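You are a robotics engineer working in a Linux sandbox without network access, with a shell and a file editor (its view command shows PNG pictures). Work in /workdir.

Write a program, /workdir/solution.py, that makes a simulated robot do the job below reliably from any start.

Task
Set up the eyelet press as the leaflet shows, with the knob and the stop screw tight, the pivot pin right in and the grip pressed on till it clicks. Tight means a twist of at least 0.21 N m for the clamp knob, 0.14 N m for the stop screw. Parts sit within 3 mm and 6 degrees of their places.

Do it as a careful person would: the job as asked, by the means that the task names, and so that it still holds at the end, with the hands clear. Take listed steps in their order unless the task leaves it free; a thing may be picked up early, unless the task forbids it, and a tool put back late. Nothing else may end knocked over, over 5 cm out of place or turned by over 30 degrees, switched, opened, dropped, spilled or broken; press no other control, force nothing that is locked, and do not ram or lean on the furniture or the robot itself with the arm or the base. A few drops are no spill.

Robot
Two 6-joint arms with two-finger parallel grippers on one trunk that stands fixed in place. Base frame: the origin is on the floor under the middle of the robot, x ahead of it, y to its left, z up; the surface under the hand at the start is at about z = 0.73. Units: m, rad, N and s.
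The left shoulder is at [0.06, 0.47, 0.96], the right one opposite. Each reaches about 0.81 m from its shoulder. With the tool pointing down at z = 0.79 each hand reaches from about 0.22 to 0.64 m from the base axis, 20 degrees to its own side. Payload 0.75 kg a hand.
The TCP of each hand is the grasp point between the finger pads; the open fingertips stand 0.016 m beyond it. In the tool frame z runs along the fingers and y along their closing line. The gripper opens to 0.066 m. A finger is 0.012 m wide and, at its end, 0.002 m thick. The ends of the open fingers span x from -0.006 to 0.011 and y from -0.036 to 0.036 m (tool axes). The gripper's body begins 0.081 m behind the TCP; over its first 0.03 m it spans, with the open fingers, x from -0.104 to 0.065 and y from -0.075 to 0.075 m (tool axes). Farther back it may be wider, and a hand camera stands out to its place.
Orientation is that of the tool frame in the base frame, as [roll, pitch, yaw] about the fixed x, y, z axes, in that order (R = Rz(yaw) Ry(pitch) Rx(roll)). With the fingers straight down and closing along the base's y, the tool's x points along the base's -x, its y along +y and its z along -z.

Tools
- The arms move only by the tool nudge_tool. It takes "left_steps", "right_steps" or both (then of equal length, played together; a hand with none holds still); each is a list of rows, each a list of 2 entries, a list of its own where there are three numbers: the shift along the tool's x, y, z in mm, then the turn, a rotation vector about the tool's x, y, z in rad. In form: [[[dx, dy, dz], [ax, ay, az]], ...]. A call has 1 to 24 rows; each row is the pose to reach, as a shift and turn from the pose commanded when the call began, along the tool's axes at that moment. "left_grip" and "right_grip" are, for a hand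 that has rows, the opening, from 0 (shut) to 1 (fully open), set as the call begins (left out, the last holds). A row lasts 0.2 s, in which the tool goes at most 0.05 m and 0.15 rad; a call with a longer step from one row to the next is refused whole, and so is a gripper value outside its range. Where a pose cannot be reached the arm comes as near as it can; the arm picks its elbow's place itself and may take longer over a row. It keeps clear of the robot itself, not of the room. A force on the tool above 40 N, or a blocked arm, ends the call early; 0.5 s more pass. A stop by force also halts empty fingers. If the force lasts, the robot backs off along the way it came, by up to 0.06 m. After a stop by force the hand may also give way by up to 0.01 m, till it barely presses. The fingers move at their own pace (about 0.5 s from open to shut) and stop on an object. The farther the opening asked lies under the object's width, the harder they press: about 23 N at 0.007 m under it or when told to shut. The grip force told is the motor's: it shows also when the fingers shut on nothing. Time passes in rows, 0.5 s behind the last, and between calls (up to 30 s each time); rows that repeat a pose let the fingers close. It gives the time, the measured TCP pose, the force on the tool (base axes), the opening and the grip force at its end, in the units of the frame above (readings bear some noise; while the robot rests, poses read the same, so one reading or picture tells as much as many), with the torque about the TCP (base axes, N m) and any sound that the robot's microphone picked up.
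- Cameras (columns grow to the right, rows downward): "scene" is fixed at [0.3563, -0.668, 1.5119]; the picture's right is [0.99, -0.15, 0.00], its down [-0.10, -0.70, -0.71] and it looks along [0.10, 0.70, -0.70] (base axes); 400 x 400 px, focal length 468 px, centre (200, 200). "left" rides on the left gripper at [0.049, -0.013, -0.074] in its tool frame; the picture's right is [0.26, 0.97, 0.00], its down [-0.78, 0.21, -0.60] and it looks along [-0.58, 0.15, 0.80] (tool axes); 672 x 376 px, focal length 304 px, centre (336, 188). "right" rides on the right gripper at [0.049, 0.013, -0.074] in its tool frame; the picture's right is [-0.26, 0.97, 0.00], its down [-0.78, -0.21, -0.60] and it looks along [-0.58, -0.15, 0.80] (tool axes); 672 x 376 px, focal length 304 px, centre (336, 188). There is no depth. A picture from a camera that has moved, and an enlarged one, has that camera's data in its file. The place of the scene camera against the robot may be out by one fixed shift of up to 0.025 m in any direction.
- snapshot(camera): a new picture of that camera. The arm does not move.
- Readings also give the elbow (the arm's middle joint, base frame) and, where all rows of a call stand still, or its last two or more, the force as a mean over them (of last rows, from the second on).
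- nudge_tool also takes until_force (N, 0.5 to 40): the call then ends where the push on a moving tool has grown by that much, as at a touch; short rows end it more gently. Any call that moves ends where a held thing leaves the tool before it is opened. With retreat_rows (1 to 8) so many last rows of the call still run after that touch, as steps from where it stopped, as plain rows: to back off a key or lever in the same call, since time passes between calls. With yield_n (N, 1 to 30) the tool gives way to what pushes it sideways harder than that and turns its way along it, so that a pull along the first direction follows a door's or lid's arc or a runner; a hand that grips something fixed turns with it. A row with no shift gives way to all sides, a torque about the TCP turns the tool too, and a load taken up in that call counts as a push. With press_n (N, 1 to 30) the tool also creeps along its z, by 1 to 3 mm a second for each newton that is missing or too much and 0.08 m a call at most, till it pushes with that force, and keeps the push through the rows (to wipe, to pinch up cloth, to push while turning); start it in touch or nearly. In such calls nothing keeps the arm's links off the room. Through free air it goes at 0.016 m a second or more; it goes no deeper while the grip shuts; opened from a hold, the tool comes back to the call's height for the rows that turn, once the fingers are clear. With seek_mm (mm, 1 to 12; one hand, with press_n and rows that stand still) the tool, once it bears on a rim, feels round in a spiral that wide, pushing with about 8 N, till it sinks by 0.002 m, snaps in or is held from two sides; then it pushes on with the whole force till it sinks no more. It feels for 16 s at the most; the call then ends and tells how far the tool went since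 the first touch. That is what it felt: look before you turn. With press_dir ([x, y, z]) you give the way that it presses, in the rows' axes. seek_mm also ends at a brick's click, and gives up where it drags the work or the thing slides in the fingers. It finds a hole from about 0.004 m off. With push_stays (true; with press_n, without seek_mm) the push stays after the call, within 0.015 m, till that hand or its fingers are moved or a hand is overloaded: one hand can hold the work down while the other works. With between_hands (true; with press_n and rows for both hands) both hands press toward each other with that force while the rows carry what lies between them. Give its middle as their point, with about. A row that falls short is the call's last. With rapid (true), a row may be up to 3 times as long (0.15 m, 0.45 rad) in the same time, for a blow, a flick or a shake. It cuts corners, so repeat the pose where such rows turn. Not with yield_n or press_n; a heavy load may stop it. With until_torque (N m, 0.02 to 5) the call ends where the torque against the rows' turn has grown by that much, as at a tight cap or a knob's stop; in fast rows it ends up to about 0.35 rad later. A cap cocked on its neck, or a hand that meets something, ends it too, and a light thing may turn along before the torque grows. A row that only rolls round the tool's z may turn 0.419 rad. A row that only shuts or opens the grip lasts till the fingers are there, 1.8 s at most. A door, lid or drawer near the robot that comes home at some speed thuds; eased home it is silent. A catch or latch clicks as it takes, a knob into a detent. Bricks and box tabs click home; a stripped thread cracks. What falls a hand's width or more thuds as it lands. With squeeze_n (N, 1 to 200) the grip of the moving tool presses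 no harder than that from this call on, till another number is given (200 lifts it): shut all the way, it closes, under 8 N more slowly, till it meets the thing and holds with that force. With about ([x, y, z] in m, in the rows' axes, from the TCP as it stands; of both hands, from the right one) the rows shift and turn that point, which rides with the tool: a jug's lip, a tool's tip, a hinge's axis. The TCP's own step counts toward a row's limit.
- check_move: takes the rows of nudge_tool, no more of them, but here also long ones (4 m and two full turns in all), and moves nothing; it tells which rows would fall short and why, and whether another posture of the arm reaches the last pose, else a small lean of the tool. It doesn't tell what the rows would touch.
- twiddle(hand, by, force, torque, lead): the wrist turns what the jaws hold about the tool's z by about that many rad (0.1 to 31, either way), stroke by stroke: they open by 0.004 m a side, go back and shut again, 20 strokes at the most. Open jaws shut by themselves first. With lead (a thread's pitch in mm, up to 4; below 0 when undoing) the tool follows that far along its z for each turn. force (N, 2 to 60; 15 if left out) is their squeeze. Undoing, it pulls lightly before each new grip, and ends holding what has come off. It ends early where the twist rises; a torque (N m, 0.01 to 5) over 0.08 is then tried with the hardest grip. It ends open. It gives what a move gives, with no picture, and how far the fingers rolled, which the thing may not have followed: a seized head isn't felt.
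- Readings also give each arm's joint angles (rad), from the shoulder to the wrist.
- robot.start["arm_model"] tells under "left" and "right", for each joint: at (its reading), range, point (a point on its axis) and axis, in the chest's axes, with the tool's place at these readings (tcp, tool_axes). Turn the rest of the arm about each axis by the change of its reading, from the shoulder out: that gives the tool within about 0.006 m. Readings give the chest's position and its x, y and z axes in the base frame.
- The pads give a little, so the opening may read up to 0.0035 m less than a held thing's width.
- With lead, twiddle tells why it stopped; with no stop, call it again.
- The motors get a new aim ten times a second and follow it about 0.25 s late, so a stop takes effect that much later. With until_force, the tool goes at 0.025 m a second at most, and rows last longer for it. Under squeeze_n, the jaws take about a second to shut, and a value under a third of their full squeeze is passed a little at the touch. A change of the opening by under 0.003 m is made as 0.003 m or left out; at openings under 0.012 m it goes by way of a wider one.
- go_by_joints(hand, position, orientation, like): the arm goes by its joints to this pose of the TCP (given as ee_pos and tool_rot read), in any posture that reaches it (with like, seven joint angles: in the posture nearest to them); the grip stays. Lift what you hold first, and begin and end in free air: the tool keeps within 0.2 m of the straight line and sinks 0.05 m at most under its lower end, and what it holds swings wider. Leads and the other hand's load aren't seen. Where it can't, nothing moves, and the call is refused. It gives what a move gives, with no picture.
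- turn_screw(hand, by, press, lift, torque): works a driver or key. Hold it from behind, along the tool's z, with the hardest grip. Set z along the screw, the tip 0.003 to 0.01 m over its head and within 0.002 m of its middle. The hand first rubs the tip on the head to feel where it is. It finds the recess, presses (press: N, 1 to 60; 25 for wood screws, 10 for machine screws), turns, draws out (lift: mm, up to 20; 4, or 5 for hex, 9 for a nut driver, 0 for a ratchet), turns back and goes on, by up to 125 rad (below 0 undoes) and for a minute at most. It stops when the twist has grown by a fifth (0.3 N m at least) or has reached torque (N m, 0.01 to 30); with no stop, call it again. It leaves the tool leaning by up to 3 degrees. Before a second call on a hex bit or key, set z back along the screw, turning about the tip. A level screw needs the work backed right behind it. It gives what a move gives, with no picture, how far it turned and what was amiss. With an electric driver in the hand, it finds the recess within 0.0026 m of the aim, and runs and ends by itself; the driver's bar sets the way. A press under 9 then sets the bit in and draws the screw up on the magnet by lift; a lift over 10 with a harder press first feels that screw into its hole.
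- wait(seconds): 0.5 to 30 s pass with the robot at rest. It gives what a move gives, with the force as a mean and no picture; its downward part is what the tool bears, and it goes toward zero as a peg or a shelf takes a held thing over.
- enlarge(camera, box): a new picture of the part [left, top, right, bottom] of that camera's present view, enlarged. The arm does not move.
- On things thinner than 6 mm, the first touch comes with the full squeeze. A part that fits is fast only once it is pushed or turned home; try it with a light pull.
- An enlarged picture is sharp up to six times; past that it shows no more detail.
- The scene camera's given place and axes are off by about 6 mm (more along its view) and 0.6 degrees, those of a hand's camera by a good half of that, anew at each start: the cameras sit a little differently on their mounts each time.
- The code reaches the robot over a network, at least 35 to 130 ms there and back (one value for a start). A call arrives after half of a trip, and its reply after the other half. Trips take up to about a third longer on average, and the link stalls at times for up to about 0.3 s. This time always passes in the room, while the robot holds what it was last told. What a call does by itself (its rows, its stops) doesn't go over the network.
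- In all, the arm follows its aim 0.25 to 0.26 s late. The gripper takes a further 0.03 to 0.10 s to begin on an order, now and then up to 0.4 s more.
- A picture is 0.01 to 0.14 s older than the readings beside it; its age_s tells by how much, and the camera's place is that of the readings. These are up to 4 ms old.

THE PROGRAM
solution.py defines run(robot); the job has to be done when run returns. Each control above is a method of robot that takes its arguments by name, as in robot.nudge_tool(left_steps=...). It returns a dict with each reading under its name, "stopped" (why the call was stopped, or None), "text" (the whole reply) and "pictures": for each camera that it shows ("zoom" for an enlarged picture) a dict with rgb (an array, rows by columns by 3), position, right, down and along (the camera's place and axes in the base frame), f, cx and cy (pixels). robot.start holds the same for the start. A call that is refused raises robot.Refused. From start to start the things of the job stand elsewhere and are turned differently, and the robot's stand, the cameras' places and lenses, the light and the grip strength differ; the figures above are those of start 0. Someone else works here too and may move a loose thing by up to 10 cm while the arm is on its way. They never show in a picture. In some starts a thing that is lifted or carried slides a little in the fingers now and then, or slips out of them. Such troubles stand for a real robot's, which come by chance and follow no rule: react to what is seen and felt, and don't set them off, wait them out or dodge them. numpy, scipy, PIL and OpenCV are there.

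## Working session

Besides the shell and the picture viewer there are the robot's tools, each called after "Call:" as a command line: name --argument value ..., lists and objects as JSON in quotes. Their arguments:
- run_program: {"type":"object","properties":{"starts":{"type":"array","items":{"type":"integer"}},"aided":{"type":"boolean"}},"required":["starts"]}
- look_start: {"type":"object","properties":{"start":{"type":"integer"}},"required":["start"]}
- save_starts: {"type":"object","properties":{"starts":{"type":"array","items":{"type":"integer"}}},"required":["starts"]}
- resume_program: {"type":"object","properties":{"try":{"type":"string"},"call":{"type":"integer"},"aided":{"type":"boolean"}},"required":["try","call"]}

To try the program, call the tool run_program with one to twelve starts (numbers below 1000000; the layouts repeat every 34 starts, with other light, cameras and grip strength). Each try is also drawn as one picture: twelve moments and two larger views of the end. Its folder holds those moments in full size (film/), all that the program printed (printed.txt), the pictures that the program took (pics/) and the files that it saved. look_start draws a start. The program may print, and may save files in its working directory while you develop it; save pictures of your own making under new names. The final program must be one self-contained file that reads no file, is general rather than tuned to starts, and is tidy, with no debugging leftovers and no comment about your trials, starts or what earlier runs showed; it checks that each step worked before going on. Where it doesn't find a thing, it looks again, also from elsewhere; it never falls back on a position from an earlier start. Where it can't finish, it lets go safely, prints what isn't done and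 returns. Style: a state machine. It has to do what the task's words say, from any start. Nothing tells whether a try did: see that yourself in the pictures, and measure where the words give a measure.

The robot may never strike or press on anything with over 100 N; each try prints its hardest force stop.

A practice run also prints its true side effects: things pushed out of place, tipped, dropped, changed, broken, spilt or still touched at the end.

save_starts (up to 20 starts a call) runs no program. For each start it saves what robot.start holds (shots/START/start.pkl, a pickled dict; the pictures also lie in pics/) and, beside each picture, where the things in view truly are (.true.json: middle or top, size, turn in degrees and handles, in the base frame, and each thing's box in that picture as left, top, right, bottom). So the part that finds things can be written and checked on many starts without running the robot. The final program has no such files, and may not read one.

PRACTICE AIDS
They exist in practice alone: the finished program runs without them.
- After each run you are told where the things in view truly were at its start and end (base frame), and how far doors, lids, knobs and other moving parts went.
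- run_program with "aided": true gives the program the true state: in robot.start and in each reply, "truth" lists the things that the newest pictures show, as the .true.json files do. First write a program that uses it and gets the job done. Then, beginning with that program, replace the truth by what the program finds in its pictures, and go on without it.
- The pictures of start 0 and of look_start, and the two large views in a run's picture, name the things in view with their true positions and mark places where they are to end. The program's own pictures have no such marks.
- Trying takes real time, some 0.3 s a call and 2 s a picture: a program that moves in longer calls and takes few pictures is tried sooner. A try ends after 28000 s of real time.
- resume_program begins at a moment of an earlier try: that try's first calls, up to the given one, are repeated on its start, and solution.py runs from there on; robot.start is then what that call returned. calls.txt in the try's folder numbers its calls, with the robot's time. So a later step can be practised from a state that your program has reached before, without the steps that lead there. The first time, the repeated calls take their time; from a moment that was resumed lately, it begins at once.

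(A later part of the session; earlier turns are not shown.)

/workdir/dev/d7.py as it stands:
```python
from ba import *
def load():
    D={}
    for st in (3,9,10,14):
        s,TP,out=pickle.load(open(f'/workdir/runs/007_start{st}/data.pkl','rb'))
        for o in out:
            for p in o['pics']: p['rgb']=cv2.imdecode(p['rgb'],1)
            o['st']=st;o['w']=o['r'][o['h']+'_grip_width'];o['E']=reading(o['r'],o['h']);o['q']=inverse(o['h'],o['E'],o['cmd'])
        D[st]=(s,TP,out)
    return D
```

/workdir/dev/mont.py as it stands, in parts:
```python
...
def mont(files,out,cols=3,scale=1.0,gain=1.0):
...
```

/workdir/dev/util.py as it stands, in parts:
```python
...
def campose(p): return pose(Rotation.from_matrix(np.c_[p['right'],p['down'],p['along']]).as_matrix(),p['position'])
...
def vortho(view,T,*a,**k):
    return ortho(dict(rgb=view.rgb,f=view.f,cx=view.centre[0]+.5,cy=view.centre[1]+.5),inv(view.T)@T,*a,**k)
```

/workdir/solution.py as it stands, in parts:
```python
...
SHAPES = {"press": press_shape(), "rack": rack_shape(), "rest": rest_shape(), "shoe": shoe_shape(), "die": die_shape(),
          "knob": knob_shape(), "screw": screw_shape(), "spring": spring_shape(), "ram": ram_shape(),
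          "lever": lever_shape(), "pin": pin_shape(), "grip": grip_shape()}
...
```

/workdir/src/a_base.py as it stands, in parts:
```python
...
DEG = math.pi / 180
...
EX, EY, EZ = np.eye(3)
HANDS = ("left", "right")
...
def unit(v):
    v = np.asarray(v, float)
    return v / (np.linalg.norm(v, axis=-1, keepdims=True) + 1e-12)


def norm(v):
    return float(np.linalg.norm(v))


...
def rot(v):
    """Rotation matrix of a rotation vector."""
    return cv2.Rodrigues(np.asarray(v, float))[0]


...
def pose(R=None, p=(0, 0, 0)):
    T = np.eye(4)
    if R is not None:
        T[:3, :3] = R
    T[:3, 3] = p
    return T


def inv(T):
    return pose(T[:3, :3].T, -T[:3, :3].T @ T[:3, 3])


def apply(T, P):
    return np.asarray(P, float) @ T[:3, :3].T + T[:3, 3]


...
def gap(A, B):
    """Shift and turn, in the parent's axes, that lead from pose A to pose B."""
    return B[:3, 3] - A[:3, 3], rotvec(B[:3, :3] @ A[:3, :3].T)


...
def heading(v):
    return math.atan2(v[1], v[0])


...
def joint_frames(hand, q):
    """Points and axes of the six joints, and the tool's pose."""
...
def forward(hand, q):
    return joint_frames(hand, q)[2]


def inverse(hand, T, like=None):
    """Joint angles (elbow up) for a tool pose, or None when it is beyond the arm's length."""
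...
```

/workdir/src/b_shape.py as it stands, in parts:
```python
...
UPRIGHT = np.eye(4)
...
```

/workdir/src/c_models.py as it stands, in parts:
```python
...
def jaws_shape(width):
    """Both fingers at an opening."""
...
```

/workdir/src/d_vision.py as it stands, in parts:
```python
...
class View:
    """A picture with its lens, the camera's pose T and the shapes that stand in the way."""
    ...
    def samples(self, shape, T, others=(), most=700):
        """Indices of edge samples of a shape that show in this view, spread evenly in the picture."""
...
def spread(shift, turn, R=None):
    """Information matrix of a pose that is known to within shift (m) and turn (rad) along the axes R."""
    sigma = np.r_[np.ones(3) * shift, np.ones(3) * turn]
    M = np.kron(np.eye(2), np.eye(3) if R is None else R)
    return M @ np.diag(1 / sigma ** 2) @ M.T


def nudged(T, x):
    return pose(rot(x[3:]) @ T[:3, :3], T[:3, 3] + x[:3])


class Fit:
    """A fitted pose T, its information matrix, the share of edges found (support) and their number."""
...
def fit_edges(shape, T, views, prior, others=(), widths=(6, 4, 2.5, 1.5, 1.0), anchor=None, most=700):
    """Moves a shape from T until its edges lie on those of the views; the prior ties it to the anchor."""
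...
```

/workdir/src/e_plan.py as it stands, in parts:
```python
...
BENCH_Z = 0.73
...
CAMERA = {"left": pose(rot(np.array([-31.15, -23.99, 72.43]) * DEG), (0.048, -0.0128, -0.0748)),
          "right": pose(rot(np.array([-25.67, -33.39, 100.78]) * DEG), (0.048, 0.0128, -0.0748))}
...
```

```bash
cd /workdir
cat > src/f_calib.py <<'EOF'


# ------------------------------------------------------------- calibration

def twists(points, axes, about):
    """How a point moves and turns with each joint, one column a joint."""
    return np.vstack([np.cross(axes, about - points).T, axes.T])


class Calibration:
    """Joint offsets, camera mounts and the press's pose, learnt from the hand cameras' sights of the press."""

    def __init__(self):
        self.offset = {h: np.zeros(6) for h in HANDS}
        self.mount = dict(CAMERA)
        self.mount_seen = {h: (CAMERA[h], spread(0.003, 0.006)) for h in HANDS}
        self.recent = {h: [] for h in HANDS}
        self.press = None
        self.sights = []

    def true_angles(self, hand, q):
        """Motor angles corrected by the offsets and by what the last sights near them left unexplained."""
        total, extra = 0.15, np.zeros(6)
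        for age, (near, rest) in enumerate(self.recent[hand][::-1]):
            weight = 0.5 ** age * math.exp(-0.5 * (norm(q - near) / 0.3) ** 2)
            total, extra = total + weight, extra + weight * rest
        return q + self.offset[hand] + extra / total

    def motor_angles(self, hand, q):
        guess = q - self.offset[hand]
        return guess + q - self.true_angles(hand, guess)

    def tool(self, hand, q):
        return forward(hand, self.true_angles(hand, q))

    def _mismatch(self, hand, q, seen, cover):
        points, axes, tool = joint_frames(hand, q + self.offset[hand])
        camera = tool @ self.mount[hand]
        T = camera @ seen
        by_joints = twists(points, axes, T[:3, 3])
        R = tool[:3, :3]
        by_mount = np.hstack([np.vstack([R, np.zeros((3, 3))]), twists(tool[:3, 3], R.T, T[:3, 3])])
        M = np.kron(np.eye(2), camera[:3, :3])
        weight = np.linalg.inv(M @ cover @ M.T + by_joints @ by_joints.T * JOINT_NOISE ** 2)
        return np.concatenate(gap(T, self.press)), by_joints, by_mount, weight

    def add(self, hand, q, camera, fit, solve=True):
        """Takes in a fit of the press that was made with the camera thought to be at that pose."""
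        M = np.kron(np.eye(2), camera[:3, :3])
        cover = M.T @ np.linalg.inv(fit.info + spread(0.1, 0.5)) @ M
        sight = (hand, q, inv(camera) @ fit.T, cover)
        self.sights = self.sights[:30] + self.sights[30:][-30:] + [sight]
        if self.press is None:
            self.press = pose(rot(EZ * heading(fit.T[:3, 0])), np.r_[fit.T[:2, 3], BENCH_Z])
        if solve:
            self.solve()
        error, by_joints, _, weight = self._mismatch(*sight)
        self.recent[hand] = self.recent[hand][-3:] + [(q, JOINT_NOISE ** 2 * by_joints.T @ weight @ error)]
        return math.sqrt(error @ weight @ error / 6)

    def solve(self):
        for _ in range(3 if len(self.sights) < 20 else 1):
            H, b = np.zeros((28, 28)), np.zeros(28)
            for k, hand in enumerate(HANDS):
                o, m = slice(12 * k, 12 * k + 6), slice(12 * k + 6, 12 * k + 12)
                H[o, o] = np.diag(OFFSET_SPREAD ** -2.0)
                b[o] = -H[o, o] @ self.offset[hand]
                seen, H[m, m] = self.mount_seen[hand]
                b[m] = H[m, m] @ np.concatenate(gap(UPRIGHT, seen @ inv(self.mount[hand])))
            H[24:, 24:] = np.diag([1.0, 1.0, 0.0005 ** -2, 1.0])
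            b[26] = H[26, 26] * (BENCH_Z - self.press[2, 3])
            for sight in self.sights:
                error, by_joints, by_mount, weight = self._mismatch(*sight)
                if sum(s[0] == sight[0] for s in self.sights) > 5:
                    weight = weight / (1 + error @ weight @ error / 60)
                J, k = np.zeros((6, 28)), 12 * HANDS.index(sight[0])
                J[:, k:k + 12], J[:, 24:] = np.hstack([by_joints, by_mount]), -np.eye(6)[:, [0, 1, 2, 5]]
                H += J.T @ weight @ J
                b += J.T @ weight @ error
            step = np.linalg.solve(H, b)
            for k, hand in enumerate(HANDS):
                self.offset[hand] = self.offset[hand] + step[12 * k:12 * k + 6]
                self.mount[hand] = nudged(UPRIGHT, step[12 * k + 6:12 * k + 12]) @ self.mount[hand]
            self.press = nudged(self.press, np.r_[step[24:27], 0, 0, step[27]])


JOINT_NOISE = 0.0012
OFFSET_SPREAD = np.array([0.012, 0.01, 0.01, 0.035, 0.025, 0.05])
EOF
cat > dev/f5.py <<'EOF'
from d7 import *
D=load();M=pickle.load(open('dev/mounts.pkl','rb'));F=pickle.load(open('dev/pressfits.pkl','rb'));CP={}
for st in D:
    c=Calibration();s=''
    for h in HANDS: c.mount[h]=M[st,h];c.mount_seen[h]=(M[st,h],spread(.0003,.004))
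    for k,o in enumerate(D[st][2]):
        o['qc']=inverse(o['h'],campose(o['pics'][1])@inv(CAMERA[o['h']]))
        if (st,k) in F:
            T,I,_=F[st,k];C=c.tool(o['h'],o['qc'])@c.mount[o['h']];R=np.kron(np.eye(2),C[:3,:3])
            if c.press is not None: s+='%.1f '%(norm(apply(C@T,[0,0,.06])-apply(c.press,[0,0,.06]))*1000)
            c.add(o['h'],o['qc'],C,Fit(C@T,R@I@R.T))
    print(s,c.press[:3,3]*1000)
    for k,o in enumerate(D[st][2]): CP[st,k]=(c.tool(o['h'],o['qc'])@c.mount[o['h']],c.mount[o['h']])
    CP[st]=c.press
pickle.dump(CP,open('dev/camposes.pkl','wb'))
EOF
python3 dev/f5.py
cat >> dev/d7.py <<'EOF'
def views(D,st,name,which=(0,1)):
    CP=pickle.load(open('/workdir/dev/camposes.pkl','rb'))
    return [[View(o['pics'][i],CP[st,k][0],[(jaws_shape(o['w']),inv(CP[st,k][1]))]) for i in which] for k,o in enumerate(D[st][2]) if o['name']==name]
def truth(D,st,name): return ([t for t in D[st][0]['truth'] if t['name']==name]+[None])[0]
def flat(t,z=.73): return pose(rot(EZ*t['yaw']*DEG),t['centre'][:2]+[z])
EOF
cat > dev/v9.py <<'EOF'
from d7 import *
D=load();ims=[]
for name,S,z in(('tooling rack',SHAPES['rack'],12),('lever rest',SHAPES['rest'],12)):
    c=[]
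    for st in D:
        vs=views(D,st,name);f=fit_edges(S,flat(truth(D,st,name)),sum(vs,[]),spread([.003,.003,.0005],[.002,.002,.02]));print(st,f.support,f.T[:3,3]*1000,truth(D,st,name)['centre'])
        for v in vs:
            e=apply(inv(f.T),v[0].T[:3,3]);c.append((len(v[0].samples(S,f.T,most=3000))*norm(e),e,v,f.T))
    c.sort(key=lambda x:-unit(x[1])[2])
    for _,e,v,T in (c[1],c[9]):
        print(e*1000)
        ims.append(vortho(v[0],T,(0,0,z),EX,EY,(-120,120),(80,-80),3.2) if 'rest' in name else vortho(v[0],T,(0,0,z),EY,EX,(-120,120),(-80,80),3.2))
mont(ims,'pics/m.png',2)
EOF
python3 dev/v9.py
```

```text
2.5 0.7 0.9 2.9 2.4 0.2 0.5 0.3 0.7 15.9 1.8 1.8 1.1 2.2 0.4 0.6 1.0 1.2 0.7 0.5 1.3 0.5 0.4 0.8 0.8 1.6 0.4 0.3 0.7  [462.59   4.41 730.15]
9.4 1.1 1.6 0.6 0.4 0.4 0.5 0.9 0.5 1.2 0.6 1.4 0.2 0.9 0.7 0.4 0.4 0.8 0.9 7.5 3.3 0.7 2.7 0.4 0.4 0.7 0.9 0.6 0.2 0.6 0.6 0.9 0.8 1.2 0.3 0.4 0.8 0.2 0.4  [387.4  -65.7  730.03]
1.1 2.0 0.6 0.5 0.5 0.3 0.6 0.5 0.3 0.4 0.4 0.2 0.3 0.5 0.9 0.2 0.4 0.4 0.3 14.0 1.0 1.9 1.2 0.8 0.5 0.4 0.4 0.7 0.4 0.9 0.6 0.3 0.3 0.4 0.8 0.5 0.3 0.5 0.2  [430.09 171.43 730.27]
6.0 0.8 1.6 2.1 0.9 0.4 0.6 0.7 0.5 0.8 1.3 1.6 0.5 1.2 2.1 0.8 0.6 0.8 0.3 2.0 1.9 1.2 3.7 0.6 1.1 2.1 0.9 1.7 0.9 1.5 0.5 0.8 1.2 0.6 1.0 0.6 1.0 0.8 0.6  [442.43 -44.61 730.61]
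3 0.5961840871281721 [500.78 287.17 728.83] [0.497, 0.29, 0.752]
9 0.5812505570686896 [293.47 238.9  729.12] [0.291, 0.241, 0.752]
10 0.4474083567197245 [203.03 388.24 729.66] [0.204, 0.389, 0.752]
14 0.5417548205898234 [364.99 262.08 729.69] [0.363, 0.262, 0.752]
[-37.2  -48.3  256.25]
[-25.49 -91.36 162.96]
3 0.6467066432098242 [ 293.8  -154.71  729.47] [0.293, -0.154, 0.742]
9 0.6228197782050636 [ 388.08 -257.95  728.65] [0.391, -0.254, 0.742]
10 0.7066515612581481 [409.45 -65.22 729.76] [0.411, -0.066, 0.742]
14 0.5815319268439089 [ 331.46 -246.78  729.18] [0.328, -0.246, 0.742]
[-27.52   7.92 200.59]
[-93.5  -53.16 232.37]
```

View /workdir/pics/m.png

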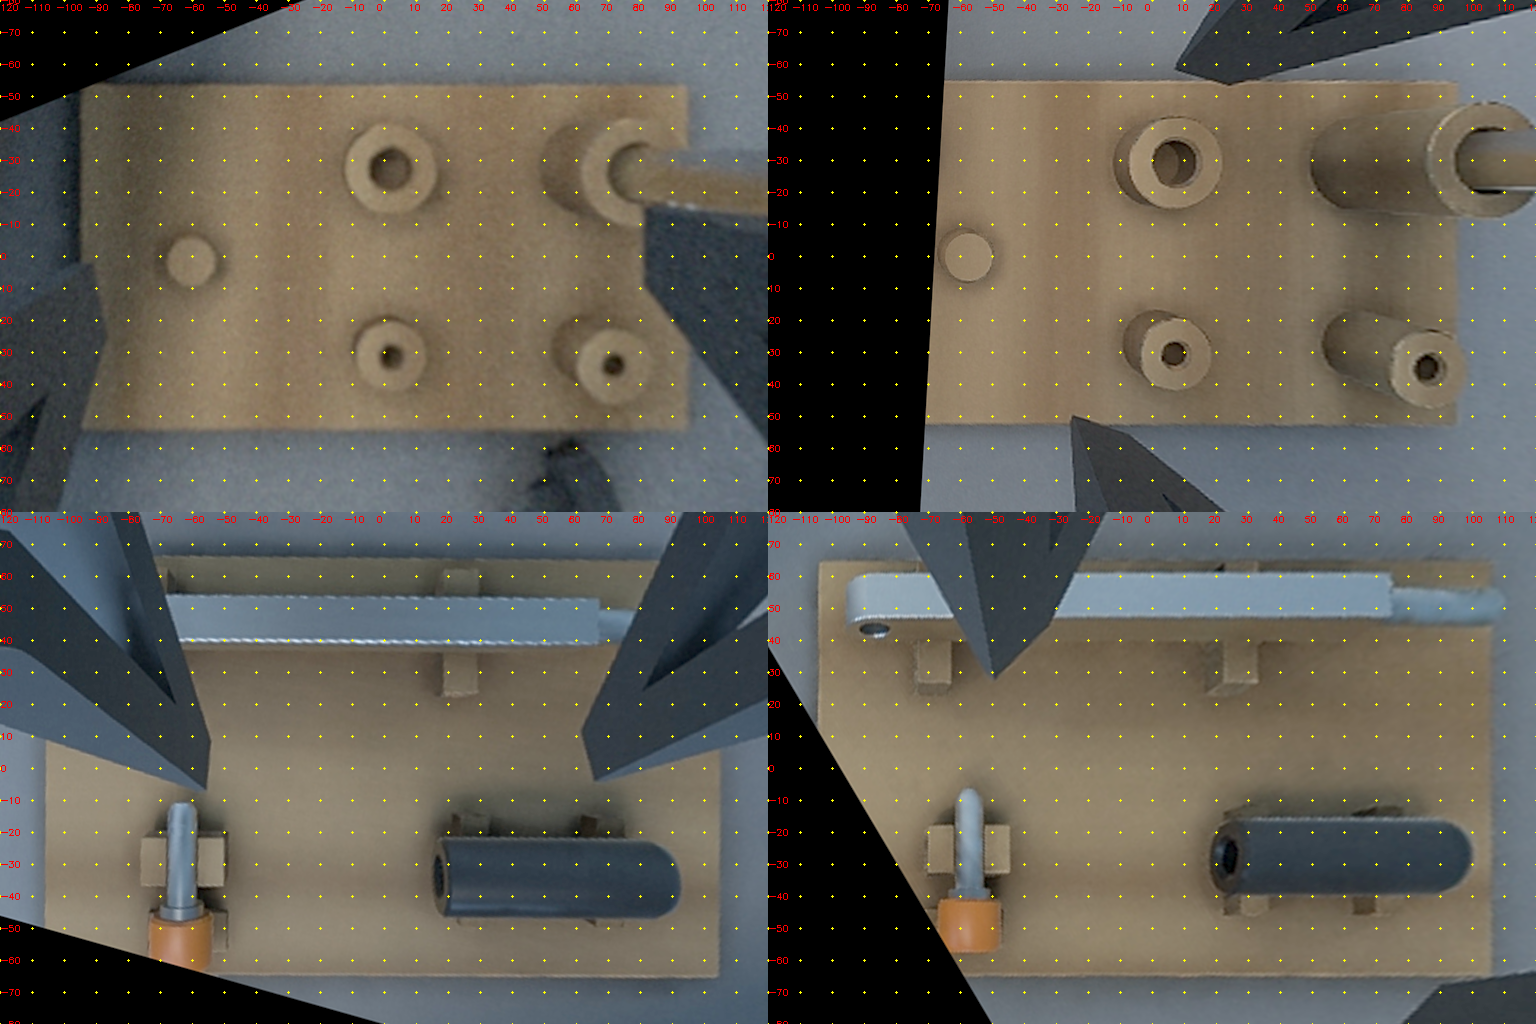

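```bash
cd /workdir && ls -la . src dev && wc -l src/*.py dev/*.py
```

```text
.:
total 72
drwxr-xr-x  8 agent agent  4096 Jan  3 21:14 .
drwxr-xr-x 22 root  root   4096 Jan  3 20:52 ..
drwxr-xr-x  2 agent agent  4096 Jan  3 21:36 dev
drwxr-xr-x  2 agent agent  4096 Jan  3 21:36 pics
drwxr-xr-x 17 agent agent  4096 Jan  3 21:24 runs
drwxr-xr-x 22 agent agent  4096 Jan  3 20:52 shots
-rw-r--r--  1 agent agent 34411 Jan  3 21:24 solution.py
drwxr-xr-x  2 agent agent  4096 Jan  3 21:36 src
drwxr-xr-x  3 agent agent  4096 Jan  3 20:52 start0

dev:
total 5868
drwxr-xr-x 2 agent agent    4096 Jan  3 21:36 .
drwxr-xr-x 8 agent agent    4096 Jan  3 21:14 ..
-rw-r--r-- 1 agent agent    2538 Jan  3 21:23 ba.py
-rw-r--r-- 1 agent agent   53268 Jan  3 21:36 camposes.pkl
-rw-r--r-- 1 agent agent     808 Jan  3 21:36 d7.py
-rw-r--r-- 1 agent agent    1424 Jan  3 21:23 f1.py
-rw-r--r-- 1 agent agent    1256 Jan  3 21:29 f2.py
-rw-r--r-- 1 agent agent    1688 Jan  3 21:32 f3.py
-rw-r--r-- 1 agent agent     525 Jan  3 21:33 f4.py
-rw-r--r-- 1 agent agent     832 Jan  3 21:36 f5.py
-rw-r--r-- 1 agent agent    1110 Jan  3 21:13 k0.py
-rw-r--r-- 1 agent agent    1803 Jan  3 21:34 k1.py
-rw-r--r-- 1 agent agent    2124 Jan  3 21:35 k2.py
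-rw-r--r-- 1 agent agent     891 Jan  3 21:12 lay.py
-rw-r--r-- 1 agent agent     767 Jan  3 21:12 mont.py
-rw-r--r-- 1 agent agent    1461 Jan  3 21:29 mounts.pkl
-rw-r--r-- 1 agent agent   76642 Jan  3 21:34 pressfits.pkl
-rw-r--r-- 1 agent agent 5766862 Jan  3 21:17 pressviews.pkl
-rw-r--r-- 1 agent agent    1571 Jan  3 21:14 t1.py
-rw-r--r-- 1 agent agent    1782 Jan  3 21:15 t2.py
-rw-r--r-- 1 agent agent    1463 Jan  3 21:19 t3.py
-rw-r--r-- 1 agent agent    3409 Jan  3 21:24 t4.py
-rw-r--r-- 1 agent agent    3085 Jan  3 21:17 tri.py
-rw-r--r-- 1 agent agent    1965 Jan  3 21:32 util.py
-rw-r--r-- 1 agent agent     570 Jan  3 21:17 v5.py
-rw-r--r-- 1 agent agent     624 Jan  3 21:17 v6.py
-rw-r--r-- 1 agent agent     714 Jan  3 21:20 v7.py
-rw-r--r-- 1 agent agent     469 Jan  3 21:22 v8.py
-rw-r--r-- 1 agent agent     721 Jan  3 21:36 v9.py

src:
total 60
drwxr-xr-x 2 agent agent 4096 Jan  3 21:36 .
drwxr-xr-x 8 agent agent 4096 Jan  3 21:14 ..
-rw-r--r-- 1 agent agent 4052 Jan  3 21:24 a_base.py
-rw-r--r-- 1 agent agent 5056 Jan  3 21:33 b_shape.py
-rw-r--r-- 1 agent agent 8520 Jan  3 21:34 c_models.py
-rw-r--r-- 1 agent agent 8473 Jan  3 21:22 d_vision.py
-rw-r--r-- 1 agent agent 5571 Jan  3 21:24 e_plan.py
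-rw-r--r-- 1 agent agent 4297 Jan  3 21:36 f_calib.py
  139 src/a_base.py
  117 src/b_shape.py
  193 src/c_models.py
  172 src/d_vision.py
  105 src/e_plan.py
   88 src/f_calib.py
   43 dev/ba.py
   15 dev/d7.py
   18 dev/f1.py
   22 dev/f2.py
   31 dev/f3.py
    8 dev/f4.py
   15 dev/f5.py
   24 dev/k0.py
   29 dev/k1.py
   33 dev/k2.py
   17 dev/lay.py
   16 dev/mont.py
   30 dev/t1.py
   33 dev/t2.py
   28 dev/t3.py
   57 dev/t4.py
   49 dev/tri.py
   32 dev/util.py
   10 dev/v5.py
   11 dev/v6.py
    9 dev/v7.py
    9 dev/v8.py
   13 dev/v9.py
 1366 total
```

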